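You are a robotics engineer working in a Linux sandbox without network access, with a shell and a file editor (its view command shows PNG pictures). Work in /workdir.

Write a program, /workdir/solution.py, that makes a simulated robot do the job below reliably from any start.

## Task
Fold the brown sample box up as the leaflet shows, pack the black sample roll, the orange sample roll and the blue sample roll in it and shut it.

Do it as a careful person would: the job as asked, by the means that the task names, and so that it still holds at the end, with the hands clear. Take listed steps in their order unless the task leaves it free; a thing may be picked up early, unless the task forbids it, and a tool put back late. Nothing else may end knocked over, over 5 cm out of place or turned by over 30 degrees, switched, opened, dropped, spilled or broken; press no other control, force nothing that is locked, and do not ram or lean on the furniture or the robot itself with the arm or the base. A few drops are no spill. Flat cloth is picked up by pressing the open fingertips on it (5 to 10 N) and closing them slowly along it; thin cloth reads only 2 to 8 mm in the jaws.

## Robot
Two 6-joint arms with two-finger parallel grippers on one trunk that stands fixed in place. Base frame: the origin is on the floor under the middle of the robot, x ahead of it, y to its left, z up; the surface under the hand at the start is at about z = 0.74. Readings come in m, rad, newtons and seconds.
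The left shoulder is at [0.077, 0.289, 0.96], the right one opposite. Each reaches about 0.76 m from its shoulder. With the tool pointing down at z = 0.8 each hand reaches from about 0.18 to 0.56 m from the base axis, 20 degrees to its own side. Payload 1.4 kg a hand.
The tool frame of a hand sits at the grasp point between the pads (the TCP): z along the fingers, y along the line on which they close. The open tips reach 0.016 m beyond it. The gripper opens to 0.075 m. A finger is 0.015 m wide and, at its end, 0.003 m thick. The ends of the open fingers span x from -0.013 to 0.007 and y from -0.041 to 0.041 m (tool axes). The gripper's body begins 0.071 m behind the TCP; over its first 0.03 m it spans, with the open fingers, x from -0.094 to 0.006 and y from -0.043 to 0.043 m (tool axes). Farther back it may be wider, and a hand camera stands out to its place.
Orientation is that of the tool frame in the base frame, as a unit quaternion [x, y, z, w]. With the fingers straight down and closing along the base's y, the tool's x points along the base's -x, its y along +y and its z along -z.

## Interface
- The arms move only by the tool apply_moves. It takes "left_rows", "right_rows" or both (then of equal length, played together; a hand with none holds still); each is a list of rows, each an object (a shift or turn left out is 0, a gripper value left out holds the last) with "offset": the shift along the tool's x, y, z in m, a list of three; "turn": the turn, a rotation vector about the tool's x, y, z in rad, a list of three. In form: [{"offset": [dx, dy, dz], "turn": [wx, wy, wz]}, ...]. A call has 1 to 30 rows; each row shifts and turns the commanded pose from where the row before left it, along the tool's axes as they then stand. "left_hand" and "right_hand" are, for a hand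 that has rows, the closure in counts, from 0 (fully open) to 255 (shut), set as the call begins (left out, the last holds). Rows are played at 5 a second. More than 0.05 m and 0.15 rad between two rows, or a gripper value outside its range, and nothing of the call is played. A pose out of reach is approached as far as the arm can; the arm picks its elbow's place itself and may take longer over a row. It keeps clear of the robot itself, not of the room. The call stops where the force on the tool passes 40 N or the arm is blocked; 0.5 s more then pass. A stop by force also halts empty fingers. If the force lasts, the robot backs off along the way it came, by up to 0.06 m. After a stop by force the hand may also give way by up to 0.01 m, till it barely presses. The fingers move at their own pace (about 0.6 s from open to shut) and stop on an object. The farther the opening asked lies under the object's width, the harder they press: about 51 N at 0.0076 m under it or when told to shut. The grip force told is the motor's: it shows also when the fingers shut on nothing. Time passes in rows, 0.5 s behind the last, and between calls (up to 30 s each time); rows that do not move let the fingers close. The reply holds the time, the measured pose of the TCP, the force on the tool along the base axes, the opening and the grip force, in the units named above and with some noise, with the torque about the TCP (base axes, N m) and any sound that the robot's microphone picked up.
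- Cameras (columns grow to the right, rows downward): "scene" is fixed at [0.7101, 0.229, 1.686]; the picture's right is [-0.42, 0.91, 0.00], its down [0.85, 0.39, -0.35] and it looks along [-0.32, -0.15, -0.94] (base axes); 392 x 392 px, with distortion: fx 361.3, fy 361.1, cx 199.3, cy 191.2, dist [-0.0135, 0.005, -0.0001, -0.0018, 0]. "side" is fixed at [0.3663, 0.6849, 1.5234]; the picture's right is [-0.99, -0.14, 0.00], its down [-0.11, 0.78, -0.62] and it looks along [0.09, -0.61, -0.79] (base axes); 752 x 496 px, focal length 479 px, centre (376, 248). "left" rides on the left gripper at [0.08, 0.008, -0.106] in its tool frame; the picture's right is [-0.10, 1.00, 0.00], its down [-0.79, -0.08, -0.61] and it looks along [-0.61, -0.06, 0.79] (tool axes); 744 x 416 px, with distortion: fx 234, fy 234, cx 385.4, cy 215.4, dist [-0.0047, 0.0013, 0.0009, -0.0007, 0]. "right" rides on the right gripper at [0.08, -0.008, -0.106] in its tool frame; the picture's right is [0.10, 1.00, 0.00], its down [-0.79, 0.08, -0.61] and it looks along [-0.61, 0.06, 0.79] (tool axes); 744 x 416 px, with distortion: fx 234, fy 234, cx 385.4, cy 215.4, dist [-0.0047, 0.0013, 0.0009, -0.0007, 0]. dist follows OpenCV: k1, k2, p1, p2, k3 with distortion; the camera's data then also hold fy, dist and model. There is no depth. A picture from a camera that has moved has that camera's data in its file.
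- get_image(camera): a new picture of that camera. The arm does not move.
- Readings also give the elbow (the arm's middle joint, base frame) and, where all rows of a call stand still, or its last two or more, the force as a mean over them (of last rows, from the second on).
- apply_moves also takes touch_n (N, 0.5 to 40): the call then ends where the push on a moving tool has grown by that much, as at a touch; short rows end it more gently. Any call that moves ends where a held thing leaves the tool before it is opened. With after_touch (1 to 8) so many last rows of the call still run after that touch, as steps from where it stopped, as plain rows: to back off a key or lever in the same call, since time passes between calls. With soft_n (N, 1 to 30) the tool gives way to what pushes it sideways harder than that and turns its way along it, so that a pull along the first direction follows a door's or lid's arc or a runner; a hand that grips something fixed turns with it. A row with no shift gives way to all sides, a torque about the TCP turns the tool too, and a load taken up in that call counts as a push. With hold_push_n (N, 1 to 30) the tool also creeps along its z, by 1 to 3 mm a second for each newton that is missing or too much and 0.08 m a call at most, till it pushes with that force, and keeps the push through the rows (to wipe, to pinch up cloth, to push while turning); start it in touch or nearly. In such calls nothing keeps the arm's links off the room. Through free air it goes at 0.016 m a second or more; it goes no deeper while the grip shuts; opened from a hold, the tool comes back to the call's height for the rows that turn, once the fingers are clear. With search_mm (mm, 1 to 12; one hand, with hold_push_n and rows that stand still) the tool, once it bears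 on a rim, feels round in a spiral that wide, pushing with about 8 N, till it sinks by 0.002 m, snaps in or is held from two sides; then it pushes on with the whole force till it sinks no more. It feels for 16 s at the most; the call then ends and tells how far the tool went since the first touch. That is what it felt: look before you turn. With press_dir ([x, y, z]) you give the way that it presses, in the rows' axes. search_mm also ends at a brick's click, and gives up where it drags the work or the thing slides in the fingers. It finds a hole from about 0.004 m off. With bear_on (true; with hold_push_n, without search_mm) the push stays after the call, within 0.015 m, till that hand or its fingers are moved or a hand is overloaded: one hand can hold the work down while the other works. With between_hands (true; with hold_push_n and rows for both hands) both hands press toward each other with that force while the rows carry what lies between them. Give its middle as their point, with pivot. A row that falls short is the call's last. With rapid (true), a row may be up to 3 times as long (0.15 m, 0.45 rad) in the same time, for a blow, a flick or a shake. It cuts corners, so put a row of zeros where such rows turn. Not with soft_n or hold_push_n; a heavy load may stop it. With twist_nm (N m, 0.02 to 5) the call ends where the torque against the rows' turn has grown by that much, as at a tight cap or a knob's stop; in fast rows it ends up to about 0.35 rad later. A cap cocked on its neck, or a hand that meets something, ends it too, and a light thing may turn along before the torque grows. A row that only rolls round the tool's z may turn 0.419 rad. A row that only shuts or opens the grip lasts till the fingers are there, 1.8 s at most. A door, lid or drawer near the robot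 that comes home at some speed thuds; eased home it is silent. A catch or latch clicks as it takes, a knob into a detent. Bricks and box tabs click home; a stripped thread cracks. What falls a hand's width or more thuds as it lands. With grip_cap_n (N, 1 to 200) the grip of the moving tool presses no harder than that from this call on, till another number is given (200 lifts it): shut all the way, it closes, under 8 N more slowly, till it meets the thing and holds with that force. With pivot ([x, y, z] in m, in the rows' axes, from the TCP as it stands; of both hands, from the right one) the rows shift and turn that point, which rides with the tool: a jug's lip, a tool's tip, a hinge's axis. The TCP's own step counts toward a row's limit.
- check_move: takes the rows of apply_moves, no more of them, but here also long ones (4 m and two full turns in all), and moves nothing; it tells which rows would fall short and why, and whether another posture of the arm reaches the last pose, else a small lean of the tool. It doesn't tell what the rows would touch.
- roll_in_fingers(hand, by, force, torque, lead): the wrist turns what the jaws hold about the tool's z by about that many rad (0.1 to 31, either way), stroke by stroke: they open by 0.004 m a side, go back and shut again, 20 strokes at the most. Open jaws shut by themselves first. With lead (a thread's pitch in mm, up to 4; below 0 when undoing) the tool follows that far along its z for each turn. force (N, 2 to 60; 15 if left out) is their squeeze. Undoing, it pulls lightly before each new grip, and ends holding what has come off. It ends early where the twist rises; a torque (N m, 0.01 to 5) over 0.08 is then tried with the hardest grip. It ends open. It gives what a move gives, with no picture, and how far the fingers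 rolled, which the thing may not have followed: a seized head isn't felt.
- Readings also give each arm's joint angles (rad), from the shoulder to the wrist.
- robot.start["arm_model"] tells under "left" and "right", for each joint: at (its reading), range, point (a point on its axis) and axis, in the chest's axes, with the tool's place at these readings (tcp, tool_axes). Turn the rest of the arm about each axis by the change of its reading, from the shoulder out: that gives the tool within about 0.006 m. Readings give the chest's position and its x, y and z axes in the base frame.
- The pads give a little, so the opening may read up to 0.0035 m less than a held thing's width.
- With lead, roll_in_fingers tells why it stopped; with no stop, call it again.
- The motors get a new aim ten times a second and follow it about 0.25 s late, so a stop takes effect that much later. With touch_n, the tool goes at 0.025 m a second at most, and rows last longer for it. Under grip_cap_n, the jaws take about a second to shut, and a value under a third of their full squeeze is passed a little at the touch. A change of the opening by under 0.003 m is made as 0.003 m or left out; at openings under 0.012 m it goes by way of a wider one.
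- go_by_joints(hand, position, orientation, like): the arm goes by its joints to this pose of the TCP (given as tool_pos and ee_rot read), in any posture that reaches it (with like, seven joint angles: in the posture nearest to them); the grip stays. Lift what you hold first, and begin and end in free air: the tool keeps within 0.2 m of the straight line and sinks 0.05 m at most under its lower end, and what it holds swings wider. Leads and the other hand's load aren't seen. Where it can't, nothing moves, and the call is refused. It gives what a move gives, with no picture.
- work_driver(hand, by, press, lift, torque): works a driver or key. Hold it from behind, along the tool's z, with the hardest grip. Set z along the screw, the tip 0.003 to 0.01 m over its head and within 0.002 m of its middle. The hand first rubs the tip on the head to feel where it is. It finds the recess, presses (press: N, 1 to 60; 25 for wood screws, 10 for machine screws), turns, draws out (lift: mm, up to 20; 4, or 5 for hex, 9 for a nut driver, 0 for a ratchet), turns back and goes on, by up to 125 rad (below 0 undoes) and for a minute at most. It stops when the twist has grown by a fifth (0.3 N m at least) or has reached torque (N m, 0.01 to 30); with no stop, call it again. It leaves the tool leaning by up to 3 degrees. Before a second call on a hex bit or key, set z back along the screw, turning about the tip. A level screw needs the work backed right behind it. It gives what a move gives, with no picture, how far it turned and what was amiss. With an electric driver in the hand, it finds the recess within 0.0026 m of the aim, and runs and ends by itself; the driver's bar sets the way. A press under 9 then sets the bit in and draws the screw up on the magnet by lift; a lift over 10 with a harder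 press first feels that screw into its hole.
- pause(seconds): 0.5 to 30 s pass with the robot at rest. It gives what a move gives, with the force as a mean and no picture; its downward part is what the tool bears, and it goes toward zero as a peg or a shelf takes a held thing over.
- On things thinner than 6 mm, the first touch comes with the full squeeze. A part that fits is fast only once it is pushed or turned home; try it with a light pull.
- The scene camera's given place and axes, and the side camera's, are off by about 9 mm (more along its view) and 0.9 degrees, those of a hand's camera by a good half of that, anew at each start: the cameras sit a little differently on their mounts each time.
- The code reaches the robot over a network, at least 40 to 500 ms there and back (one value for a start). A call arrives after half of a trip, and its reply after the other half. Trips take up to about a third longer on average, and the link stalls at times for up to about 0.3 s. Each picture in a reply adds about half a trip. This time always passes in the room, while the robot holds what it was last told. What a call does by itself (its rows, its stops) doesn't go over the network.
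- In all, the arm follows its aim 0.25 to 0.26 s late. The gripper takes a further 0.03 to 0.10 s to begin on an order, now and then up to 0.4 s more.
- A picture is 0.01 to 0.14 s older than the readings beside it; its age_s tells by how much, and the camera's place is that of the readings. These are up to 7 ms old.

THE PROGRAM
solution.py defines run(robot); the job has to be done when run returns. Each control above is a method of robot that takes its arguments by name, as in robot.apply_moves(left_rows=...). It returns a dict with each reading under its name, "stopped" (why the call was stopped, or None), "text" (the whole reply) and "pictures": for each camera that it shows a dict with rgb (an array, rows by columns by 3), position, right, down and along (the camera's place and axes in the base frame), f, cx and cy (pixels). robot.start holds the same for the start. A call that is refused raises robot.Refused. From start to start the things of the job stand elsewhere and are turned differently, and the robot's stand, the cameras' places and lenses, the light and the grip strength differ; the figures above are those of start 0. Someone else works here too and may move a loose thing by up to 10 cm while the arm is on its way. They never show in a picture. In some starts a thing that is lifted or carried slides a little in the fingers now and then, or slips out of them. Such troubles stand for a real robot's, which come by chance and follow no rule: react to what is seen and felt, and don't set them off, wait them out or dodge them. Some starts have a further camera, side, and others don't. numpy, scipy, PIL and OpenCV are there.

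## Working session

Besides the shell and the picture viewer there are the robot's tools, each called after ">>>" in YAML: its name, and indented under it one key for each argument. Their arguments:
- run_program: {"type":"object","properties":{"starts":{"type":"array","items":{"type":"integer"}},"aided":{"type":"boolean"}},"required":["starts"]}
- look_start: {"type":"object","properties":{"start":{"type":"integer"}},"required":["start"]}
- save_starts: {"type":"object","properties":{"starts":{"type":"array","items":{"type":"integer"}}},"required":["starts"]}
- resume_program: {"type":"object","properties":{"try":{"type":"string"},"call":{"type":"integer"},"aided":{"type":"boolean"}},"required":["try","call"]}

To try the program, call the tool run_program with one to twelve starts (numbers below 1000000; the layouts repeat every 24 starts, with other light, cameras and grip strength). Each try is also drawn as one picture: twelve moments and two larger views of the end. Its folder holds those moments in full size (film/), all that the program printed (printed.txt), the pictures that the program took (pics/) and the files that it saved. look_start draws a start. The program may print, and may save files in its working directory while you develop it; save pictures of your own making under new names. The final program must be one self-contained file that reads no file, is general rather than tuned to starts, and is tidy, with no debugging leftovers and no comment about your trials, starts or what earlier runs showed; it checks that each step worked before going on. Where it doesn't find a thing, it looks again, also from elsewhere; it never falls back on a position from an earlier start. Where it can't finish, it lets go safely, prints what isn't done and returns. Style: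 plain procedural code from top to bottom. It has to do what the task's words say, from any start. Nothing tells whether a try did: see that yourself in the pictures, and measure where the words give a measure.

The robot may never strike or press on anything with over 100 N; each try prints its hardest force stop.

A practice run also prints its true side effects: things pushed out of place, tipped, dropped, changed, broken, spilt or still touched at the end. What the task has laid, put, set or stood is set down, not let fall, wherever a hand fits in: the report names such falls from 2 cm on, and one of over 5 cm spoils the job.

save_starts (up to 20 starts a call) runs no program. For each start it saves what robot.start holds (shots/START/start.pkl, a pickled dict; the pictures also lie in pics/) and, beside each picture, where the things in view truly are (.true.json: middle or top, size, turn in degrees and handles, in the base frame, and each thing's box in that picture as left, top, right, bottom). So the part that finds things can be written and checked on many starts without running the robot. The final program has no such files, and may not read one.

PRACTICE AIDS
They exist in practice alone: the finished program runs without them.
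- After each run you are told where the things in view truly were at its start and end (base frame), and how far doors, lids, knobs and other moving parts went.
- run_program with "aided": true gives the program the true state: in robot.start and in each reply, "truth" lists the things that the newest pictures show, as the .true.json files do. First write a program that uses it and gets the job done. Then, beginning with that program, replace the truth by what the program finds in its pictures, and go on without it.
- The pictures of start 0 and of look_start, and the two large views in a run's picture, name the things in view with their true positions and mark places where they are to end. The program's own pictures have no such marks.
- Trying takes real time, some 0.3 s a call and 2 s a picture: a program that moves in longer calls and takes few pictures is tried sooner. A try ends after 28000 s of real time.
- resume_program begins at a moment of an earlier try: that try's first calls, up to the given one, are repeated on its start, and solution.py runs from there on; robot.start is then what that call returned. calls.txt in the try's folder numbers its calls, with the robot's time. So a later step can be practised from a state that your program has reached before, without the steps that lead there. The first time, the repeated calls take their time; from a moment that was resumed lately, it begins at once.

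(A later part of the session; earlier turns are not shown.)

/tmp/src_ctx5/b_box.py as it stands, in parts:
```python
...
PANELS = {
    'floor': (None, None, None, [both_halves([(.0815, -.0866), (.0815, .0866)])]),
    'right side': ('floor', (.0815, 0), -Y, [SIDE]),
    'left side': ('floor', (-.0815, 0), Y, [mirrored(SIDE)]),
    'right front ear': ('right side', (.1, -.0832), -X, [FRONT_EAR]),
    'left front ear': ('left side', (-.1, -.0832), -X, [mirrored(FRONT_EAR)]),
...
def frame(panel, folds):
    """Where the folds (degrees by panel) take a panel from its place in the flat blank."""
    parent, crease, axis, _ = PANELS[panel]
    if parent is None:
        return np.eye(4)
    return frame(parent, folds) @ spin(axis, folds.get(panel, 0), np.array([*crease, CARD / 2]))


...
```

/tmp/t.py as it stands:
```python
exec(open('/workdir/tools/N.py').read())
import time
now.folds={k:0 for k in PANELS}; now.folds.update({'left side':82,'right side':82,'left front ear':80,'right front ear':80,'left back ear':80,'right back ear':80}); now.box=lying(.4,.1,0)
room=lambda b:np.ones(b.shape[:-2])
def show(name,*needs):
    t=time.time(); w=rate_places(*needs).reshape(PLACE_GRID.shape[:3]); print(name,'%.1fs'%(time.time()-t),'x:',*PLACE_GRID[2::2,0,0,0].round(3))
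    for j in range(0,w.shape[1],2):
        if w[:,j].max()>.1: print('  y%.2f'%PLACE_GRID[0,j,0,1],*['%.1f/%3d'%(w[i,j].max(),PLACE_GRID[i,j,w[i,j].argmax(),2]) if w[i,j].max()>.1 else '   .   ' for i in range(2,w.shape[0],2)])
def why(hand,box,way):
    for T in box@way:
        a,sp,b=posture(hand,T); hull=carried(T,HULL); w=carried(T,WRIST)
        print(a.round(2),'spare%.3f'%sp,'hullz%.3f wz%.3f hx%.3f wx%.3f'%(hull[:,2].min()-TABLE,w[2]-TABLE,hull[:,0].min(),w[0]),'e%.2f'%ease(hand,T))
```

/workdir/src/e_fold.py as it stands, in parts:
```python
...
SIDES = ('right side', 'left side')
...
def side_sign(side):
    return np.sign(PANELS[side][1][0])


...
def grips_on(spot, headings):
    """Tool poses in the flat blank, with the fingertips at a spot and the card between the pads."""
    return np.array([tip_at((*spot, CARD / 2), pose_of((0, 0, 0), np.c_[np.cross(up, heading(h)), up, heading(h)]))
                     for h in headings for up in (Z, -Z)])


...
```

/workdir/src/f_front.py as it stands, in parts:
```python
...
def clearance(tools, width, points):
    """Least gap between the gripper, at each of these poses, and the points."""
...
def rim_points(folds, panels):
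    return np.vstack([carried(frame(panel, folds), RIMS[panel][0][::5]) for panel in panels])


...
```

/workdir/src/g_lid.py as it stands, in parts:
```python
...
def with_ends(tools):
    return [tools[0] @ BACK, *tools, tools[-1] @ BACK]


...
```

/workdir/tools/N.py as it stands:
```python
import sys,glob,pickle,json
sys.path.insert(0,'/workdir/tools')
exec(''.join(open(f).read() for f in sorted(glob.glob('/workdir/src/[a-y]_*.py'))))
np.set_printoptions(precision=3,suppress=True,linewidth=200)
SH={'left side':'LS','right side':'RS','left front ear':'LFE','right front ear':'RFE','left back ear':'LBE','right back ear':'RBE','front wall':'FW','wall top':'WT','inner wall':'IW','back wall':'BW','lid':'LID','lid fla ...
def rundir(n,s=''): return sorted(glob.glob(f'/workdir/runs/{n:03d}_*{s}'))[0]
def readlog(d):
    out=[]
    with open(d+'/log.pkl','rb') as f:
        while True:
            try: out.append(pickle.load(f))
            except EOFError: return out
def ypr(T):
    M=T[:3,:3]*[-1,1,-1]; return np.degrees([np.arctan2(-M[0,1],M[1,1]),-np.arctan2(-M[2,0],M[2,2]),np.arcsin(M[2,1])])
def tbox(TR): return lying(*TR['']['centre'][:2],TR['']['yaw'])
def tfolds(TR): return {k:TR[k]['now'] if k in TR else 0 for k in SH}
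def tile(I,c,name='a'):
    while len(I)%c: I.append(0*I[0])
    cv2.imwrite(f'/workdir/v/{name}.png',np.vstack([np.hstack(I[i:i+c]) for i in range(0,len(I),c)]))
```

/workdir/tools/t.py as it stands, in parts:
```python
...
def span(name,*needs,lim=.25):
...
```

>>> resume_program:
  try: "061_start16"
  call: 652
  aided: true

```text
start 16: the program ran to its end; ended at 1278 s after 28 calls; force stops 0; side effects: none; picture: runs/062_start16/film.png
truly, at the start (base frame, m): brown sample box middle [0.401, 0.112, 0.741], turned 2.0 degrees; black sample roll middle [0.259, -0.205, 0.752], turned -180.0 degrees; brown sample box inside top [0.401, 0.114, 0.743], turned 2.0 degrees; orange sample roll middle [0.545, -0.114, 0.752], turned 149.0 degrees; blue sample roll middle [0.496, -0.197, 0.752], turned -14.0 degrees; brown sample box left side middle [0.301, 0.109, 0.741], turned to 0.0 degrees (shut 90.0, open 0.0); brown sample box left front ear middle [0.305, 0.003, 0.741], turned to 0.0 degrees (shut 90.0, open 0.0); brown sample box left back ear middle [0.298, 0.214, 0.741], turned to 0.0 degrees (shut 90.0, open 0.0); brown sample box front wall middle [0.405, 0.007, 0.741], turned to -0.0 degrees (shut 90.0, open 0.0); brown sample box inner wall middle [0.406, -0.038, 0.741], turned to 0.0 degrees (shut 90.0, open 0.0); brown sample box wall top middle [0.406, -0.016, 0.741], turned to 0.0 degrees (shut 90.0, open 0.0); brown sample box back wall middle [0.398, 0.218, 0.741], turned to -0.0 degrees (shut 90.0, open 0.0); brown sample box right side middle [0.502, 0.116, 0.741], turned to 0.0 degrees (shut 90.0, open 0.0); brown sample box right front ear middle [0.505, 0.009, 0.741], turned to 0.0 degrees (shut 90.0, open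 0.0); brown sample box left lid wing middle [0.303, 0.318, 0.741], turned to 0.0 degrees (shut 90.0, open 0.0); brown sample box right back ear middle [0.498, 0.221, 0.741], turned to 0.0 degrees (shut 90.0, open 0.0)
truly, at the end (base frame, m): brown sample box middle [0.449, 0.031, 0.741], turned 10.0 degrees; black sample roll middle [0.259, -0.205, 0.752], turned -180.0 degrees; brown sample box inside top [0.449, 0.032, 0.743], turned 10.0 degrees; orange sample roll middle [0.586, -0.198, 0.752], turned 141.0 degrees; blue sample roll middle [0.496, -0.197, 0.752], turned -14.0 degrees; brown sample box wall top middle [0.464, -0.052, 0.78], turned to 81.5 degrees (shut 90.0, open 0.0); brown sample box front wall middle [0.465, -0.055, 0.761], turned to 89.3 degrees (shut 90.0, open 0.0); brown sample box inner wall middle [0.464, -0.048, 0.762], turned to 97.3 degrees (shut 90.0, open 0.0); brown sample box lid flap middle [0.463, -0.044, 0.758], turned to 87.3 degrees (shut 90.0, open 0.0); brown sample box left front ear middle [0.407, -0.062, 0.761], turned to 89.5 degrees (shut 90.0, open 0.0); brown sample box lid middle [0.448, 0.036, 0.776], turned to 92.8 degrees (shut 90.0, open 0.0); brown sample box left lid wing middle [0.373, 0.02, 0.762], turned to 88.8 degrees (shut 90.0, open 0.0); brown sample box left side middle [0.369, 0.016, 0.761], turned to 89.2 degrees (shut 90.0, open 0.0); brown sample box right lid wing middle [0.525, 0.048, 0.762], turned to 87.0 degrees (shut 90.0, open 0.0); brown sample box right side middle [0.53, 0.045, 0.761], turned to 89.2 degrees (shut 90.0, open 0.0); brown sample box back wall middle [0.434, 0.116, 0.761], turned to 89.5 degrees (shut 90.0, open 0.0)
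truly, parts that move: brown sample box left side turns from 90 (shut) to 0 (open) degrees: 0 at the start, 0 to 89.2 on the way, 89.2 at the end; brown sample box left front ear turns from 90 (shut) to 0 (open) degrees: 0 at the start, 0 to 90.1 on the way, 89.5 at the end; brown sample box left back ear turns from 90 (shut) to 0 (open) degrees: 0 at the start, 0 to 84.5 on the way, 83.8 at the end; brown sample box front wall turns from 90 (shut) to 0 (open) degrees: -0 at the start, -0 to 90.7 on the way, 89.3 at the end; brown sample box inner wall turns from 90 (shut) to 0 (open) degrees: 0 at the start, 0 to 98.5 on the way, 97.3 at the end; brown sample box wall top turns from 90 (shut) to 0 (open) degrees: 0 at the start, 0 to 82.7 on the way, 81.5 at the end; brown sample box back wall turns from 90 (shut) to 0 (open) degrees: -0 at the start, -0 to 90.7 on the way, 89.5 at the end; brown sample box right side turns from 90 (shut) to 0 (open) degrees: 0 at the start, 0 to 89.6 on the way, 89.2 at the end
652 go BW91 LID78 FL85 box 0.454 0.017 9 tip[-21,-26,60] w0.0 F[-1,3,12]
652 go BW91 LID78 FL85 box 0.454 0.017 9 tip[2,-89,11] w0.0 F[-1,-1,0]
659 ready BW91 LID78 FL85 box 0.454 0.016 9 tip[0,-95,49] w0.0 F[4,-1,0]
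660   tuck 0 BW91 LID78 FL85 box 0.454 0.016 9 tip[-1,-84,50] w0.0 F[-6,1,1]
660    BW91 LID78 FL85 box 0.454 0.016 9 tip[-21,-26,60] w0.0 F[-2,3,12]
661   tuck 2 BW91 LID78 FL85 box 0.454 0.016 9 tip[-2,-80,50] w0.0 F[-6,-1,1]
661    BW91 LID78 FL85 box 0.454 0.016 9 tip[-21,-26,60] w0.0 F[-1,3,12]
662   tuck 4 BW91 LID78 FL85 box 0.454 0.016 9 tip[-2,-79,51] w0.0 F[4,-2,0]
662    BW91 LID78 FL85 box 0.454 0.016 9 tip[-20,-26,60] w0.0 F[-2,2,10]
663   tuck 6 BW91 LID78 FL86 box 0.454 0.016 9 tip[-1,-77,53] w0.0 F[3,-4,0]
663    BW91 LID78 FL86 box 0.454 0.016 9 tip[-20,-26,60] w0.0 F[-2,4,12]
664   tuck 8 BW91 LID78 FL88 box 0.454 0.016 9 tip[-1,-75,53] w0.0 F[-2,-6,1]
664    BW91 LID78 FL88 box 0.454 0.016 9 tip[-20,-26,60] w0.0 F[-1,4,13]
665   tuck 10 BW90 LID79 FL90 box 0.454 0.017 9 tip[-1,-73,54] w0.0 F[1,-6,2]
665    BW90 LID79 FL90 box 0.454 0.017 9 tip[-20,-25,60] w0.0 F[-2,4,11]
666   tuck 12 BW89 LID90 FL90 box 0.450 0.030 10 tip[-9,-36,69] w0.0 F[-5,-1,1]
666    BW89 LID90 FL90 box 0.450 0.030 10 tip[-22,-21,43] w0.0 F[1,0,4]
667 MARK tucked BW89 LID91 FL89 box 0.450 0.030 10
668   press 5 BW90 LID92 FL88 box 0.450 0.031 10 tip[-22,-21,38] w0.0 F[2,-1,6]
669   press 10 BW90 LID92 FL88 box 0.450 0.031 10 tip[-23,-20,35] w0.0 F[-3,3,10]
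670   press 16 BW90 LID92 FL88 box 0.450 0.031 10 tip[-23,-19,34] w0.0 F[3,-2,15]
671   press 24 BW90 LID93 FL88 box 0.450 0.031 10 tip[-27,-17,31] w0.0 F[0,1,22]
672 MARK pressed BW90 LID93 FL87 box 0.450 0.031 10
674   ease BW90 LID93 FL87 box 0.449 0.031 10 tip[-15,-31,50] w0.0 F[-2,1,-1]
675   ease BW90 LID93 FL87 box 0.449 0.031 10 tip[-15,-30,66] w0.0 F[0,0,-1]
676   ease BW90 LID93 FL87 box 0.449 0.031 10 tip[-15,-28,85] w0.0 F[4,-3,-1]
677   ease BW90 LID93 FL87 box 0.449 0.031 10 tip[-13,-20,104] w0.0 F[-3,2,0]
678   ease BW90 LID93 FL87 box 0.449 0.031 10 tip[-13,-9,119] w0.0 F[1,-2,-2]
680 end BW90 LID93 FL87 box 0.449 0.031 10
```

View /workdir/runs/062_start16/film.png

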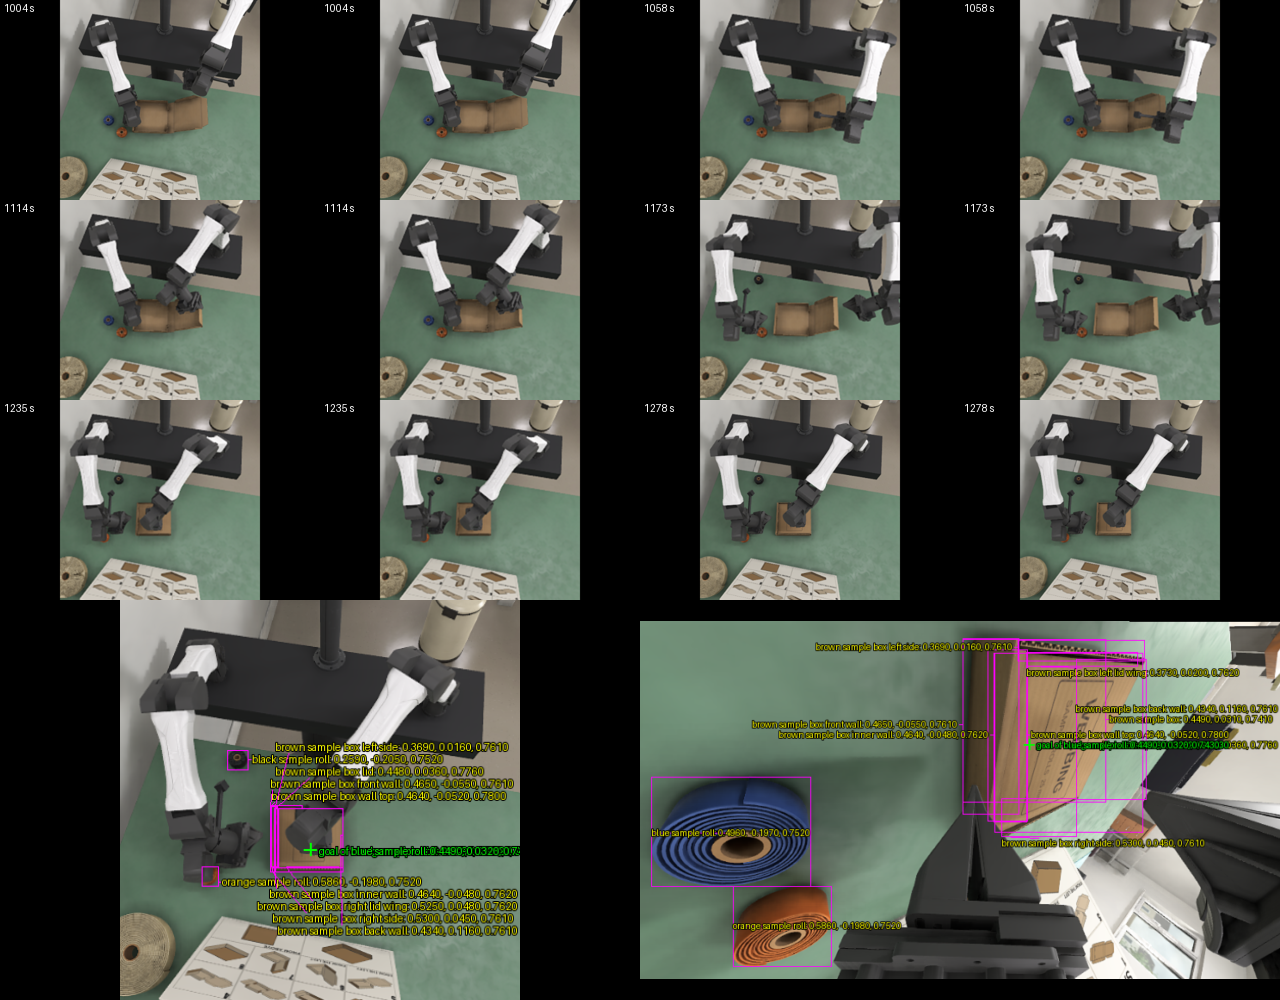

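```bash
cd /workdir
./mk h2 && for s in 0 4 23; do python3 tools/dry.py $s 2>&1 | grep -v '!!! arms' | cut -c1-110 | tail -22; done
```

```text
40 break_crease t74  box 0.415 0.155 10
heave 4 0.5466666666666666
hold 0 0.6
44 hold_down t83 RS16 box 0.415 0.155 10 tip[-122,-101,-94] w2.0 F[0,0,0]
66 break_crease t118 RS16 box 0.415 0.155 10
66 MARK broken t118 LS16 RS16 box 0.415 0.155 10
sweep 4 0.504
hold 19 0.5613580067253479
70 hold_down t130 LS16 RS16 box 0.415 0.155 10 tip[-134,-151,-110] w2.0 F[0,0,0]
84 sweep_side t153 LS16 RS16 box 0.415 0.155 10
sweep 2 0.5519999999999999
hold 64 -0.03391192352794174
88 hold_down t166 LS16 RS88 box 0.415 0.155 10 tip[-130,-147,-143] w2.0 F[0,0,0]
102 sweep_side t189 LS16 RS88 box 0.415 0.155 10
102 MARK sides t189 LS88 RS88 box 0.415 0.155 10
hold 16 0.5729577464788732
106 hold_down t197 LS88 RS88 box 0.415 0.155 10 tip[-55,-99,-114] w2.0 F[0,0,0]
ear 9 0.5364705882352941
118 sweep_ear t215 LS88 RS88 box 0.415 0.155 10 tip[-78,56,65] w45.0 F[0,0,0]
ear 4 0.571764705882353
130 sweep_ear t234 LS88 RS88 LBE90 box 0.415 0.155 10 tip[78,56,65] w45.0 F[0,0,0]
130 MARK be t234 LS88 RS88 LBE90 RBE90 box 0.415 0.155 10
33 break_crease t60  box 0.405 0.128 8
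heave 2 0.5733333333333334
hold 0 0.6
37 hold_down t68 RS16 box 0.405 0.128 8 tip[-119,-100,-85] w2.0 F[0,0,0]
59 break_crease t104 RS16 box 0.405 0.128 8
59 MARK broken t104 LS16 RS16 box 0.405 0.128 8
sweep 4 0.504
hold 19 0.561358006725347
63 hold_down t117 LS16 RS16 box 0.405 0.128 8 tip[-130,-150,-101] w2.0 F[0,0,0]
77 sweep_side t140 LS16 RS16 box 0.405 0.128 8
sweep 4 0.504
hold 17 0.4335194679021426
81 hold_down t150 LS16 RS88 box 0.405 0.128 8 tip[-72,-123,-126] w2.0 F[0,0,0]
95 sweep_side t173 LS16 RS88 box 0.405 0.128 8
95 MARK sides t173 LS88 RS88 box 0.405 0.128 8
hold 0 0.6
99 hold_down t181 LS88 RS88 box 0.405 0.128 8 tip[-48,-95,-96] w2.0 F[0,0,0]
ear 9 0.5068490865717404
111 sweep_ear t199 LS88 RS88 box 0.405 0.128 8 tip[-78,56,65] w45.0 F[0,0,0]
ear 4 0.571764705882353
123 sweep_ear t218 LS88 RS88 LBE90 box 0.405 0.128 8 tip[78,56,65] w45.0 F[0,0,0]
123 MARK be t218 LS88 RS88 LBE90 RBE90 box 0.405 0.128 8
33 break_crease t61  box 0.423 0.093 11
heave 7 0.5066666666666666
hold 0 0.6
37 hold_down t70 RS16 box 0.423 0.093 11 tip[-115,-85,-78] w2.0 F[0,0,0]
59 break_crease t105 RS16 box 0.423 0.093 11
59 MARK broken t105 LS16 RS16 box 0.423 0.093 11
sweep 5 0.48
hold 3 0.5949295774647887
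63 hold_down t117 LS16 RS16 box 0.423 0.093 11 tip[-119,-116,-85] w2.0 F[0,0,0]
77 sweep_side t140 LS16 RS16 box 0.423 0.093 11
sweep 2 0.5519999999999999
hold 17 0.18218326018209943
81 hold_down t150 LS16 RS88 box 0.423 0.093 11 tip[-67,-106,-123] w2.0 F[0,0,0]
95 sweep_side t174 LS16 RS88 box 0.423 0.093 11
95 MARK sides t174 LS88 RS88 box 0.423 0.093 11
hold 0 0.6
99 hold_down t183 LS88 RS88 box 0.423 0.093 11 tip[-45,-84,-92] w2.0 F[0,0,0]
ear 8 0.5435294117647058
111 sweep_ear t201 LS88 RS88 box 0.423 0.093 11 tip[-78,56,65] w45.0 F[0,0,0]
ear 4 0.571764705882353
123 sweep_ear t217 LS88 RS88 LBE90 box 0.423 0.093 11 tip[78,56,65] w45.0 F[0,0,0]
123 MARK be t217 LS88 RS88 LBE90 RBE90 box 0.423 0.093 11
```

>>> run_program:
  starts: [0,4,23]
  aided: true

```text
start 0: the program ran to its end; ended at 138 s after 96 calls; force stops 0; side effects: none; picture: runs/063_start0/film.png
truly, at the start (base frame, m): brown sample box middle [0.401, 0.146, 0.741], turned -11.0 degrees; black sample roll middle [0.392, -0.193, 0.752], turned 142.0 degrees; brown sample box inside top [0.402, 0.148, 0.743], turned -11.0 degrees; orange sample roll middle [0.405, -0.094, 0.752], turned 45.0 degrees; blue sample roll middle [0.558, -0.126, 0.752], turned 1.0 degrees; brown sample box left side middle [0.303, 0.165, 0.741], turned to 0.0 degrees (shut 90.0, open 0.0); brown sample box left front ear middle [0.283, 0.06, 0.741], turned to 0.0 degrees (shut 90.0, open 0.0); brown sample box front wall middle [0.382, 0.043, 0.741], turned to -0.0 degrees (shut 90.0, open 0.0); brown sample box wall top middle [0.377, 0.021, 0.741], turned to 0.0 degrees (shut 90.0, open 0.0); brown sample box inner wall middle [0.373, -0.001, 0.741], turned to 0.0 degrees (shut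 90.0, open 0.0); brown sample box left back ear middle [0.323, 0.268, 0.741], turned to 0.0 degrees (shut 90.0, open 0.0); brown sample box back wall middle [0.421, 0.25, 0.741], turned to -0.0 degrees (shut 90.0, open 0.0); brown sample box right side middle [0.5, 0.128, 0.741], turned to 0.0 degrees (shut 90.0, open 0.0); brown sample box right front ear middle [0.48, 0.023, 0.741], turned to 0.0 degrees (shut 90.0, open 0.0); brown sample box right back ear middle [0.52, 0.231, 0.741], turned to 0.0 degrees (shut 90.0, open 0.0); brown sample box left lid wing middle [0.351, 0.369, 0.741], turned to 0.0 degrees (shut 90.0, open 0.0)
truly, at the end (base frame, m): brown sample box middle [0.409, 0.148, 0.742], turned 5.0 degrees; black sample roll middle [0.392, -0.193, 0.752], turned 142.0 degrees; brown sample box inside top [0.409, 0.149, 0.743], turned 5.0 degrees; orange sample roll middle [0.405, -0.094, 0.752], turned 45.0 degrees; blue sample roll middle [0.558, -0.126, 0.752], turned 1.0 degrees; brown sample box left side middle [0.309, 0.139, 0.744], turned to 7.2 degrees (shut 90.0, open 0.0); brown sample box left front ear middle [0.318, 0.033, 0.744], turned to 0.4 degrees (shut 90.0, open 0.0); brown sample box front wall middle [0.418, 0.042, 0.742], turned to 0.5 degrees (shut 90.0, open 0.0); brown sample box wall top middle [0.42, 0.02, 0.742], turned to -0.0 degrees (shut 90.0, open 0.0); brown sample box left back ear middle [0.301, 0.244, 0.744], turned to 0.2 degrees (shut 90.0, open 0.0); brown sample box inner wall middle [0.422, -0.002, 0.742], turned to -0.0 degrees (shut 90.0, open 0.0); brown sample box back wall middle [0.401, 0.253, 0.742], turned to -0.0 degrees (shut 90.0, open 0.0); brown sample box right side middle [0.51, 0.156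, 0.742], turned to 0.4 degrees (shut 90.0, open 0.0); brown sample box left lid wing middle [0.301, 0.348, 0.742], turned to 1.4 degrees (shut 90.0, open 0.0); brown sample box right front ear middle [0.518, 0.05, 0.742], turned to -0.0 degrees (shut 90.0, open 0.0); brown sample box lid middle [0.392, 0.353, 0.741], turned to 0.0 degrees (shut 90.0, open 0.0)
truly, parts that move: brown sample box left side turns from 90 (shut) to 0 (open) degrees: 0 at the start, -0.1 to 32.4 on the way, 7.2 at the end; brown sample box left front ear turns from 90 (shut) to 0 (open) degrees: 0 at the start, 0 to 0.4 on the way, 0.4 at the end; brown sample box front wall turns from 90 (shut) to 0 (open) degrees: -0 at the start, -0 to 4.3 on the way, 0.5 at the end; brown sample box wall top turns from 90 (shut) to 0 (open) degrees: 0 at the start, 0 to 0 on the way, -0 at the end; brown sample box inner wall turns from 90 (shut) to 0 (open) degrees: 0 at the start, 0 to 0 on the way, -0 at the end; brown sample box left back ear turns from 90 (shut) to 0 (open) degrees: 0 at the start, 0 to 0.2 on the way, 0.2 at the end; brown sample box back wall turns from 90 (shut) to 0 (open) degrees: -0 at the start, -0 to 9.1 on the way, -0 at the end; brown sample box right side turns from 90 (shut) to 0 (open) degrees: 0 at the start, 0 to 3.8 on the way, 0.4 at the end
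9744675101748826
18 drag_to  box 0.424 0.160 0 tip[101,-67,51] w54.9 F[7,-2,-1]
27 drag_to  box 0.422 0.154 7 tip[-104,-79,50] w54.9 F[-1,-1,-1]
28 MARK placed  box 0.422 0.154 7
heave 0 0.6
hold 64 -0.0027628791662613755
   | 35 stopped in row 22 (right hand): the arm was blocked (hand on something outside); 
35 hold_down  box 0.419 0.151 6 tip[90,-16,18] w0.0 F[-10,-7,3]
43     box 0.419 0.151 6 tip[-111,23,6] w40.0 F[-4,2,9]
44     box 0.427 0.153 6 tip[-68,9,20] w40.0 F[-1,1,1]
45     box 0.427 0.153 6 tip[-51,3,28] w40.0 F[-1,0,0]
46     box 0.427 0.153 6 tip[-49,4,33] w40.0 F[0,-1,0]
47     box 0.427 0.153 6 tip[-49,4,43] w40.0 F[-1,2,0]
48     box 0.427 0.153 6 tip[-47,6,57] w40.0 F[-2,1,-3]
49     box 0.427 0.153 6 tip[-43,8,72] w40.0 F[0,0,-1]
50     box 0.427 0.153 6 tip[-39,10,89] w40.0 F[-1,1,-1]
51     box 0.427 0.153 6 tip[-32,11,104] w40.0 F[-5,3,0]
52     box 0.427 0.153 6 tip[-20,13,120] w40.0 F[-5,3,-1]
53     box 0.427 0.153 6 tip[-7,14,133] w40.0 F[-2,1,-1]
54     box 0.427 0.153 6 tip[-7,14,133] w40.0 F[-2,1,0]
55     box 0.427 0.153 6 tip[-30,10,104] w40.0 F[5,-2,1]
56     box 0.427 0.153 6 tip[-42,6,74] w40.0 F[3,-4,0]
57     box 0.427 0.153 6 tip[-46,2,46] w40.0 F[0,0,2]
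58     box 0.427 0.153 6 tip[-47,0,32] w40.0 F[-1,1,2]
62 break_crease  box 0.425 0.153 6
heave 4 0.5466666666666666
hold 0 0.6
69 hold_down  box 0.427 0.161 6 tip[-106,-26,-8] w0.0 F[-3,-2,28]
77     box 0.427 0.161 6 tip[107,18,6] w40.0 F[10,0,2]
78     box 0.427 0.161 6 tip[97,16,7] w40.6 F[14,1,1]
79     box 0.427 0.162 6 tip[97,16,8] w40.6 F[1,1,1]
80     box 0.427 0.162 6 tilt1 tip[97,16,10] w40.6 F[4,0,0]
81    LS4 box 0.427 0.162 6 tilt4 tip[97,16,20] w40.6 F[10,0,0]
82    LS8 box 0.426 0.162 6 tilt8 tip[94,16,35] w40.6 F[8,0,-2]
83    LS14 BW4 box 0.424 0.161 6 tilt14 tip[90,16,54] w40.6 F[9,0,0]
84    LS20 RS3 BW5 box 0.422 0.161 6 tilt20 tip[83,17,74] w40.6 F[11,-1,-1]
85    LS26 RS3 BW7 box 0.418 0.161 6 tilt26 tip[74,17,93] w40.6 F[11,-1,1]
86    LS32 RS4 BW9 box 0.414 0.160 6 tilt32 tip[62,17,110] w40.6 F[12,0,3]
87    LS3 box 0.427 0.162 6 tilt3 tip[8,24,109] w40.0 F[4,1,0]
88    LS3 box 0.427 0.162 6 tilt3 tip[5,24,109] w40.0 F[1,0,-1]
89    LS3 box 0.427 0.162 6 tilt3 tip[25,22,78] w40.0 F[-2,-1,0]
90    LS3 box 0.427 0.162 6 tilt3 tip[40,18,48] w40.0 F[-8,0,0]
91     box 0.427 0.162 6 tilt2 tip[50,17,19] w40.0 F[-7,1,2]
92     box 0.427 0.162 6 tip[51,17,13] w39.8 F[-4,2,3]
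96 break_crease LS7 box 0.409 0.148 5
96 MARK broken LS7 box 0.409 0.148 5

start 4: the program ran to its end; ended at 111 s after 75 calls; force stops 0; side effects: none; picture: runs/063_start4/film.png
truly, at the start (base frame, m): brown sample box middle [0.405, 0.128, 0.741], turned 8.0 degrees; black sample roll middle [0.38, -0.342, 0.752], turned -37.0 degrees; brown sample box inside top [0.405, 0.13, 0.743], turned 8.0 degrees; orange sample roll middle [0.26, -0.105, 0.752], turned -5.0 degrees; blue sample roll middle [0.448, -0.202, 0.752], turned 49.0 degrees; brown sample box left side middle [0.305, 0.114, 0.741], turned to 0.0 degrees (shut 90.0, open 0.0); brown sample box left front ear middle [0.321, 0.008, 0.741], turned to 0.0 degrees (shut 90.0, open 0.0); brown sample box left back ear middle [0.291, 0.218, 0.741], turned to 0.0 degrees (shut 90.0, open 0.0); brown sample box front wall middle [0.42, 0.023, 0.741], turned to -0.0 degrees (shut 90.0, open 0.0); brown sample box wall top middle [0.423, 0.001, 0.741], turned to 0.0 degrees (shut 90.0, open 0.0); brown sample box inner wall middle [0.426, -0.021, 0.741], turned to 0.0 degrees (shut 90.0, open 0.0); brown sample box back wall middle [0.39, 0.233, 0.741], turned to -0.0 degrees (shut 90.0, open 0.0); brown sample box left lid wing middle [0.285, 0.322, 0.741], turned to 0.0 degrees (shut 90.0, open 0.0); brown sample box right side middle [0.505, 0.142, 0.741], turned to 0.0 degrees (shut 90.0, open 0.0); brown sample box right front ear middle [0.52, 0.037, 0.741], turned to 0.0 degrees (shut 90.0, open 0.0); brown sample box lid middle [0.376, 0.332, 0.741], turned to 0.0 degrees (shut 90.0, open 0.0)
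truly, at the end (base frame, m): brown sample box middle [0.407, 0.128, 0.742], turned 8.0 degrees; black sample roll middle [0.38, -0.342, 0.752], turned -37.0 degrees; brown sample box inside top [0.407, 0.13, 0.743], turned 8.0 degrees; orange sample roll middle [0.26, -0.105, 0.752], turned -5.0 degrees; blue sample roll middle [0.448, -0.202, 0.752], turned 49.0 degrees; brown sample box left side middle [0.308, 0.115, 0.744], turned to 7.3 degrees (shut 90.0, open 0.0); brown sample box left front ear middle [0.322, 0.009, 0.744], turned to 0.4 degrees (shut 90.0, open 0.0); brown sample box front wall middle [0.421, 0.023, 0.742], turned to 0.5 degrees (shut 90.0, open 0.0); brown sample box left back ear middle [0.294, 0.219, 0.744], turned to 0.2 degrees (shut 90.0, open 0.0); brown sample box wall top middle [0.424, 0.001, 0.742], turned to -0.0 degrees (shut 90.0, open 0.0); brown sample box inner wall middle [0.427, -0.021, 0.742], turned to -0.0 degrees (shut 90.0, open 0.0); brown sample box back wall middle [0.393, 0.233, 0.742], turned to -0.0 degrees (shut 90.0, open 0.0); brown sample box left lid wing middle [0.289, 0.323, 0.742], turned to 1.4 degrees (shut 90.0, open 0.0); brown sample box right side middle [0.507, 0.141, 0.742], turned to 0.4 degrees (shut 90.0, open 0.0); brown sample box right front ear middle [0.521, 0.036, 0.742], turned to -0.0 degrees (shut 90.0, open 0.0); brown sample box lid flap middle [0.367, 0.428, 0.741], turned to -0.0 degrees (shut 90.0, open 0.0)
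truly, parts that move: brown sample box left side turns from 90 (shut) to 0 (open) degrees: 0 at the start, 0 to 32 on the way, 7.3 at the end; brown sample box left front ear turns from 90 (shut) to 0 (open) degrees: 0 at the start, 0 to 0.4 on the way, 0.4 at the end; brown sample box left back ear turns from 90 (shut) to 0 (open) degrees: 0 at the start, 0 to 0.2 on the way, 0.2 at the end; brown sample box front wall turns from 90 (shut) to 0 (open) degrees: -0 at the start, -0 to 4.2 on the way, 0.5 at the end; brown sample box wall top turns from 90 (shut) to 0 (open) degrees: 0 at the start, 0 to 0 on the way, -0 at the end; brown sample box inner wall turns from 90 (shut) to 0 (open) degrees: 0 at the start, 0 to 0 on the way, -0 at the end; brown sample box back wall turns from 90 (shut) to 0 (open) degrees: -0 at the start, -0 to 9 on the way, -0 at the end; brown sample box left lid wing turns from 90 (shut) to 0 (open) degrees: 0 at the start, 0 to 1.4 on the way, 1.4 at the end
 in row 20 (right hand): the arm was blocked (hand on something outside); 
15 hold_down  box 0.405 0.127 8 tip[87,-19,7] w0.0 F[-6,-4,0]
22     box 0.404 0.128 8 tip[-111,24,5] w40.1 F[-3,2,9]
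23     box 0.408 0.128 8 tip[-66,9,18] w40.0 F[-1,0,-1]
24     box 0.408 0.128 8 tip[-57,4,23] w40.0 F[0,2,-1]
25     box 0.408 0.128 8 tip[-55,3,31] w40.0 F[0,-1,-1]
26     box 0.408 0.128 8 tip[-55,5,39] w40.0 F[-2,3,-2]
27     box 0.408 0.128 8 tip[-52,6,53] w40.0 F[1,0,-2]
28     box 0.408 0.128 8 tip[-48,7,70] w40.0 F[-1,0,-2]
29     box 0.408 0.128 8 tip[-41,8,88] w40.0 F[-1,-1,-1]
30     box 0.408 0.128 8 tip[-34,10,104] w40.0 F[-3,1,0]
31     box 0.408 0.128 8 tip[-22,11,120] w40.0 F[-2,1,-1]
32     box 0.408 0.128 8 tip[-9,14,135] w40.0 F[-5,2,-2]
33     box 0.408 0.128 8 tip[-9,14,135] w40.0 F[-1,-1,-1]
34     box 0.408 0.128 8 tip[-33,10,103] w40.0 F[5,-3,-1]
35     box 0.408 0.128 8 tip[-47,6,72] w40.0 F[3,-3,0]
36     box 0.408 0.128 8 tip[-53,1,44] w40.0 F[1,-1,3]
37     box 0.408 0.128 8 tip[-54,1,29] w40.0 F[-1,0,0]
41 break_crease  box 0.407 0.128 8
heave 2 0.5715079388781047
hold 0 0.6
48 hold_down  box 0.407 0.128 8 tip[-101,-29,-4] w0.0 F[-4,-3,26]
56     box 0.407 0.128 8 tip[107,21,7] w40.0 F[7,0,4]
57     box 0.407 0.128 8 tip[96,22,8] w40.6 F[9,0,3]
58     box 0.407 0.128 8 tip[96,22,8] w40.6 F[4,1,-1]
59     box 0.407 0.128 8 tilt1 tip[97,22,10] w40.6 F[9,0,0]
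60    LS4 box 0.407 0.128 8 tilt4 tip[96,23,20] w40.6 F[6,1,-3]
61    LS8 box 0.406 0.128 8 tilt8 tip[94,23,35] w40.7 F[10,0,-1]
62    LS13 BW4 box 0.405 0.128 8 tilt13 tip[90,24,52] w40.7 F[12,-3,-2]
63    LS19 RS3 BW5 box 0.403 0.128 8 tilt19 tip[84,25,71] w40.7 F[7,2,-1]
64    LS25 RS4 BW7 box 0.399 0.127 8 tilt25 tip[76,26,90] w40.7 F[13,0,1]
65    LS32 RS4 BW9 box 0.395 0.126 8 tilt32 tip[64,27,109] w40.6 F[7,1,0]
   | 66  the right forearm leant on something, up to 10 N
66    LS3 box 0.407 0.128 8 tilt3 tip[39,35,116] w39.1 F[6,4,1]
   | 67  the right forearm leant on something, up to 8 N
67    LS3 box 0.407 0.128 8 tilt3 tip[39,35,116] w39.2 F[8,1,-1]
   | 68  the right forearm leant on something, up to 8 N
68    LS3 box 0.407 0.128 8 tilt3 tip[25,30,92] w39.8 F[-5,3,1]
   | 69  the right forearm leant on something, up to 9 N
69    LS3 box 0.407 0.128 8 tilt3 tip[31,26,53] w40.0 F[-5,2,0]
70    LS3 box 0.407 0.128 8 tilt3 tip[40,25,24] w40.0 F[-5,1,0]
71     box 0.408 0.128 8 tip[42,23,15] w39.8 F[-5,1,1]
75 break_crease LS7 box 0.407 0.128 8
75 MARK broken LS7 box 0.407 0.128 8

start 23: the program ran to its end; ended at 99 s after 77 calls; force stops 0; side effects: none; picture: runs/063_start23/film.png
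truly, at the start (base frame, m): brown sample box middle [0.423, 0.093, 0.741], turned 11.0 degrees; black sample roll middle [0.576, -0.22, 0.752], turned 167.0 degrees; brown sample box inside top [0.422, 0.094, 0.743], turned 11.0 degrees; orange sample roll middle [0.312, -0.102, 0.752], turned -48.0 degrees; blue sample roll middle [0.411, -0.192, 0.752], turned 87.0 degrees; brown sample box left side middle [0.324, 0.073, 0.741], turned to 0.0 degrees (shut 90.0, open 0.0); brown sample box left back ear middle [0.304, 0.175, 0.741], turned to 0.0 degrees (shut 90.0, open 0.0); brown sample box left front ear middle [0.346, -0.032, 0.741], turned to 0.0 degrees (shut 90.0, open 0.0); brown sample box back wall middle [0.402, 0.196, 0.741], turned to -0.0 degrees (shut 90.0, open 0.0); brown sample box front wall middle [0.444, -0.011, 0.741], turned to -0.0 degrees (shut 90.0, open 0.0); brown sample box left lid wing middle [0.292, 0.279, 0.741], turned to 0.0 degrees (shut 90.0, open 0.0); brown sample box wall top middle [0.448, -0.033, 0.741], turned to 0.0 degrees (shut 90.0, open 0.0); brown sample box inner wall middle [0.453, -0.055, 0.741], turned to 0.0 degrees (shut 90.0, open 0.0); brown sample box lid middle [0.382, 0.295, 0.741], turned to 0.0 degrees (shut 90.0, open 0.0); brown sample box right side middle [0.521, 0.113, 0.741], turned to 0.0 degrees (shut 90.0, open 0.0); brown sample box right back ear middle [0.5, 0.215, 0.741], turned to 0.0 degrees (shut 90.0, open 0.0)
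truly, at the end (base frame, m): brown sample box middle [0.422, 0.091, 0.742], turned 8.0 degrees; black sample roll middle [0.576, -0.22, 0.752], turned 167.0 degrees; brown sample box inside top [0.422, 0.093, 0.743], turned 8.0 degrees; orange sample roll middle [0.312, -0.102, 0.752], turned -48.0 degrees; blue sample roll middle [0.411, -0.192, 0.752], turned 87.0 degrees; brown sample box left side middle [0.323, 0.078, 0.744], turned to 6.0 degrees (shut 90.0, open 0.0); brown sample box left front ear middle [0.337, -0.028, 0.744], turned to 0.4 degrees (shut 90.0, open 0.0); brown sample box front wall middle [0.436, -0.014, 0.742], turned to 0.4 degrees (shut 90.0, open 0.0); brown sample box left back ear middle [0.309, 0.182, 0.744], turned to 0.2 degrees (shut 90.0, open 0.0); brown sample box wall top middle [0.439, -0.036, 0.742], turned to -0.0 degrees (shut 90.0, open 0.0); brown sample box inner wall middle [0.442, -0.058, 0.742], turned to -0.0 degrees (shut 90.0, open 0.0); brown sample box back wall middle [0.408, 0.196, 0.742], turned to -0.0 degrees (shut 90.0, open 0.0); brown sample box right side middle [0.522, 0.105, 0.742], turned to 0.9 degrees (shut 90.0, open 0.0); brown sample box right front ear middle [0.536, -0.001, 0.742], turned to -0.1 degrees (shut 90.0, open 0.0); brown sample box left lid wing middle [0.304, 0.286, 0.742], turned to 1.5 degrees (shut 90.0, open 0.0); brown sample box lid flap middle [0.382, 0.391, 0.741], turned to -0.0 degrees (shut 90.0, open 0.0)
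truly, parts that move: brown sample box left side turns from 90 (shut) to 0 (open) degrees: 0 at the start, 0 to 24.1 on the way, 6 at the end; brown sample box left back ear turns from 90 (shut) to 0 (open) degrees: 0 at the start, 0 to 0.2 on the way, 0.2 at the end; brown sample box left front ear turns from 90 (shut) to 0 (open) degrees: 0 at the start, 0 to 0.4 on the way, 0.4 at the end; brown sample box back wall turns from 90 (shut) to 0 (open) degrees: -0 at the start, -0 to 6.6 on the way, -0 at the end; brown sample box front wall turns from 90 (shut) to 0 (open) degrees: -0 at the start, -0 to 3.6 on the way, 0.4 at the end; brown sample box left lid wing turns from 90 (shut) to 0 (open) degrees: 0 at the start, 0 to 1.5 on the way, 1.5 at the end; brown sample box wall top turns from 90 (shut) to 0 (open) degrees: 0 at the start, 0 to 0 on the way, -0 at the end; brown sample box inner wall turns from 90 (shut) to 0 (open) degrees: 0 at the start, 0 to 0 on the way, -0 at the end
ve 0 0.6
hold 64 0.49183098591549296
   | 16 stopped in row 20 (right hand): the arm was blocked (hand on something outside); 
16 hold_down  box 0.422 0.092 11 tip[90,-17,9] w0.0 F[-5,-2,0]
24     box 0.422 0.092 11 tip[-107,23,5] w40.0 F[0,-2,8]
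25     box 0.434 0.097 10 tip[-72,14,15] w40.0 F[1,-3,-1]
26     box 0.434 0.097 10 tip[-64,7,20] w40.0 F[-1,1,0]
27     box 0.434 0.097 10 tip[-62,7,28] w40.0 F[0,1,-1]
28     box 0.434 0.097 10 tip[-60,9,37] w40.0 F[0,-1,-1]
29     box 0.434 0.097 10 tip[-59,9,52] w40.0 F[-1,-1,-4]
30     box 0.434 0.097 10 tip[-53,10,68] w40.0 F[-3,2,-2]
31     box 0.434 0.097 10 tip[-47,11,85] w40.0 F[1,-5,-1]
32     box 0.434 0.097 10 tip[-40,12,101] w40.0 F[-3,2,-2]
33     box 0.434 0.097 10 tip[-27,13,121] w40.0 F[-1,-1,-1]
34     box 0.434 0.097 10 tip[-12,15,135] w40.0 F[-3,1,-1]
35     box 0.434 0.097 10 tip[-12,15,135] w40.0 F[-1,1,0]
36     box 0.434 0.097 10 tip[-38,12,103] w40.0 F[3,-2,0]
37     box 0.434 0.097 10 tip[-52,9,74] w40.0 F[0,0,1]
38     box 0.434 0.097 10 tip[-60,6,41] w40.0 F[1,-2,0]
39     box 0.434 0.097 10 tip[-61,5,26] w40.0 F[0,0,1]
43 break_crease  box 0.433 0.097 10
heave 7 0.5066666666666666
hold 0 0.6
50 hold_down  box 0.433 0.097 10 tip[-101,-29,-4] w0.0 F[-4,-1,28]
58     box 0.433 0.097 10 tip[106,23,3] w40.0 F[-5,3,4]
59     box 0.433 0.097 10 tip[94,22,3] w40.6 F[9,2,3]
60     box 0.433 0.097 10 tip[94,22,4] w40.6 F[10,0,1]
61     box 0.433 0.097 10 tip[94,22,6] w40.6 F[9,-1,-1]
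62    LS3 box 0.432 0.097 10 tilt3 tip[94,22,15] w40.6 F[3,3,0]
63    LS8 box 0.432 0.097 10 tilt8 tip[93,22,31] w40.6 F[8,1,-1]
64    LS13 BW4 box 0.430 0.097 10 tilt13 tip[89,22,50] w40.6 F[9,0,0]
65    LS18 RS3 BW5 box 0.428 0.096 10 tilt19 tip[85,23,69] w40.6 F[10,-1,-1]
66    LS24 RS3 BW7 box 0.425 0.096 10 tilt24 tip[78,23,87] w40.6 F[10,0,2]
   | 67  the right forearm leant on something, up to 10 N
67     box 0.433 0.097 10 tilt2 tip[67,27,102] w39.1 F[14,1,-1]
   | 68  the right forearm leant on something, up to 12 N
68     box 0.433 0.097 10 tilt2 tip[1,35,102] w40.0 F[4,-3,-1]
69     box 0.433 0.097 10 tilt2 tip[-3,35,101] w40.0 F[1,-1,0]
   | 70  the right forearm leant on something, up to 7 N
70     box 0.433 0.097 10 tilt2 tip[12,33,73] w40.0 F[-5,2,0]
71     box 0.433 0.097 10 tilt2 tip[31,28,43] w40.0 F[-3,2,2]
72     box 0.433 0.097 10 tilt1 tip[37,25,14] w40.0 F[-4,2,1]
73     box 0.433 0.097 10 tip[38,24,11] w40.0 F[1,0,3]
77 break_crease LS6 box 0.422 0.091 8
77 MARK broken LS6 box 0.422 0.091 8
```

```bash
cd /workdir
cat > /tmp/q.py <<'E'
exec(open('/workdir/tools/t.py').read())
def sw(side,first,last,other):
    su=side_sign(side); f={k:0 for k in PANELS}; f[SIDES[int(su>0)]]=other
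    W=[]
    for sl in (0,15,-15,30,-30,45,-45):
      for v in (0,.05,-.05):
        for g in grips_on((.102*su,v),[90+90*su+sl]):
            T=[frame(side,{side:a})@g for a in (*np.linspace(first,last,6),.6*last)]
            if clearance(np.array(T),.003,rim_points(f,[SIDES[int(su>0)]])).min()>.003: W.append(with_ends(T))
    return np.array(W)
for h in ('left','right'):
    span(h+' RS 65-148',(h,sw('right side',65,148,35)),lim=.2)
    span(h+' LS 48-148',(h,sw('left side',48,148,88)),lim=.2)
E
python3 /tmp/q.py
```

```text
left RS 65-148 n=1597   x: 0.34 0.365 0.39 0.415 0.44 0.465 0.49 0.515
  y-0.04   5:55   10:55   15:55   20:55   30:55   35:55   40:55   45:55  
  y0.01   5:55   10:55   15:55   20:55   25:55   30:55   35:55   40:55  
  y0.06   5:55   10:55   15:55   20:55   25:55   30:55   35:55   40:55  
  y0.11   5:55   10:55   15:55   25:55   25:55   30:55   40:55   45:55  
  y0.16  15:55   15:55   20:55   25:55   30:55   35:55   40:55   45:55  
  y0.21  20:55   25:55   25:55   30:55   35:55   40:55   45:55   50:55  
  y0.26  25:55   30:55   35:55   35:55   40:55   45:55   50:55   55:55  
left LS 48-148 n=505   x: 0.34 0.365 0.39 0.415 0.44 0.465 0.49 0.515
  y-0.04    .       .       .       .     40:45   40:50   40:55   35:55  
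  y0.01    .       .       .     50:55   40:55   40:55   35:55   35:55  
  y0.06    .       .       .     45:55   40:55   35:55   35:55   35:55  
  y0.11    .       .     55:55   40:55   40:55   35:55   35:55   35:55  
  y0.16    .       .     55:55   45:55   40:55   35:55   40:55   40:55  
  y0.21    .       .     55:55   50:55   40:55   40:55   40:55   45:55  
  y0.26    .       .     55:55   50:55   40:55   45:55   50:55   50:55  
right RS 65-148 n=656   x: 0.34 0.365 0.39 0.415 0.44 0.465 0.49 0.515
  y-0.04 -40:-5  -40:-10 -40:-15 -40:-20 -40:-25 -40:-30 -40:-35 -40:-40 
  y0.01 -40:-5  -40:-10 -40:-15 -40:-20 -40:-25 -40:-30 -40:-35    .    
  y0.06 -40:-5  -40:-10 -40:-20 -40:-25 -40:-30 -40:-35 -40:-40    .    
  y0.11 -40:-10 -40:-15 -40:-20 -40:-25 -40:-30 -40:-35    .       .    
  y0.16 -40:-25 -40:-20 -40:-25 -40:-30 -40:-35 -40:-40    .       .    
  y0.21 -35:-35 -40:-25 -40:-30 -40:-35 -40:-40    .       .       .    
right LS 48-148 n=67   x: 0.34 0.365 0.39 0.415 0.44 0.465 0.49 0.515
  y-0.04    .       .       .       .    -40:-40 -40:-35 -40:-35 -40:-35 
  y0.01    .       .       .       .    -40:-40 -40:-40 -40:-35 -40:-35 
  y0.06    .       .       .       .    -40:-40 -40:-40 -40:-40 -40:-35 
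  y0.11    .       .       .       .       .       .       .    -40:-40 
```

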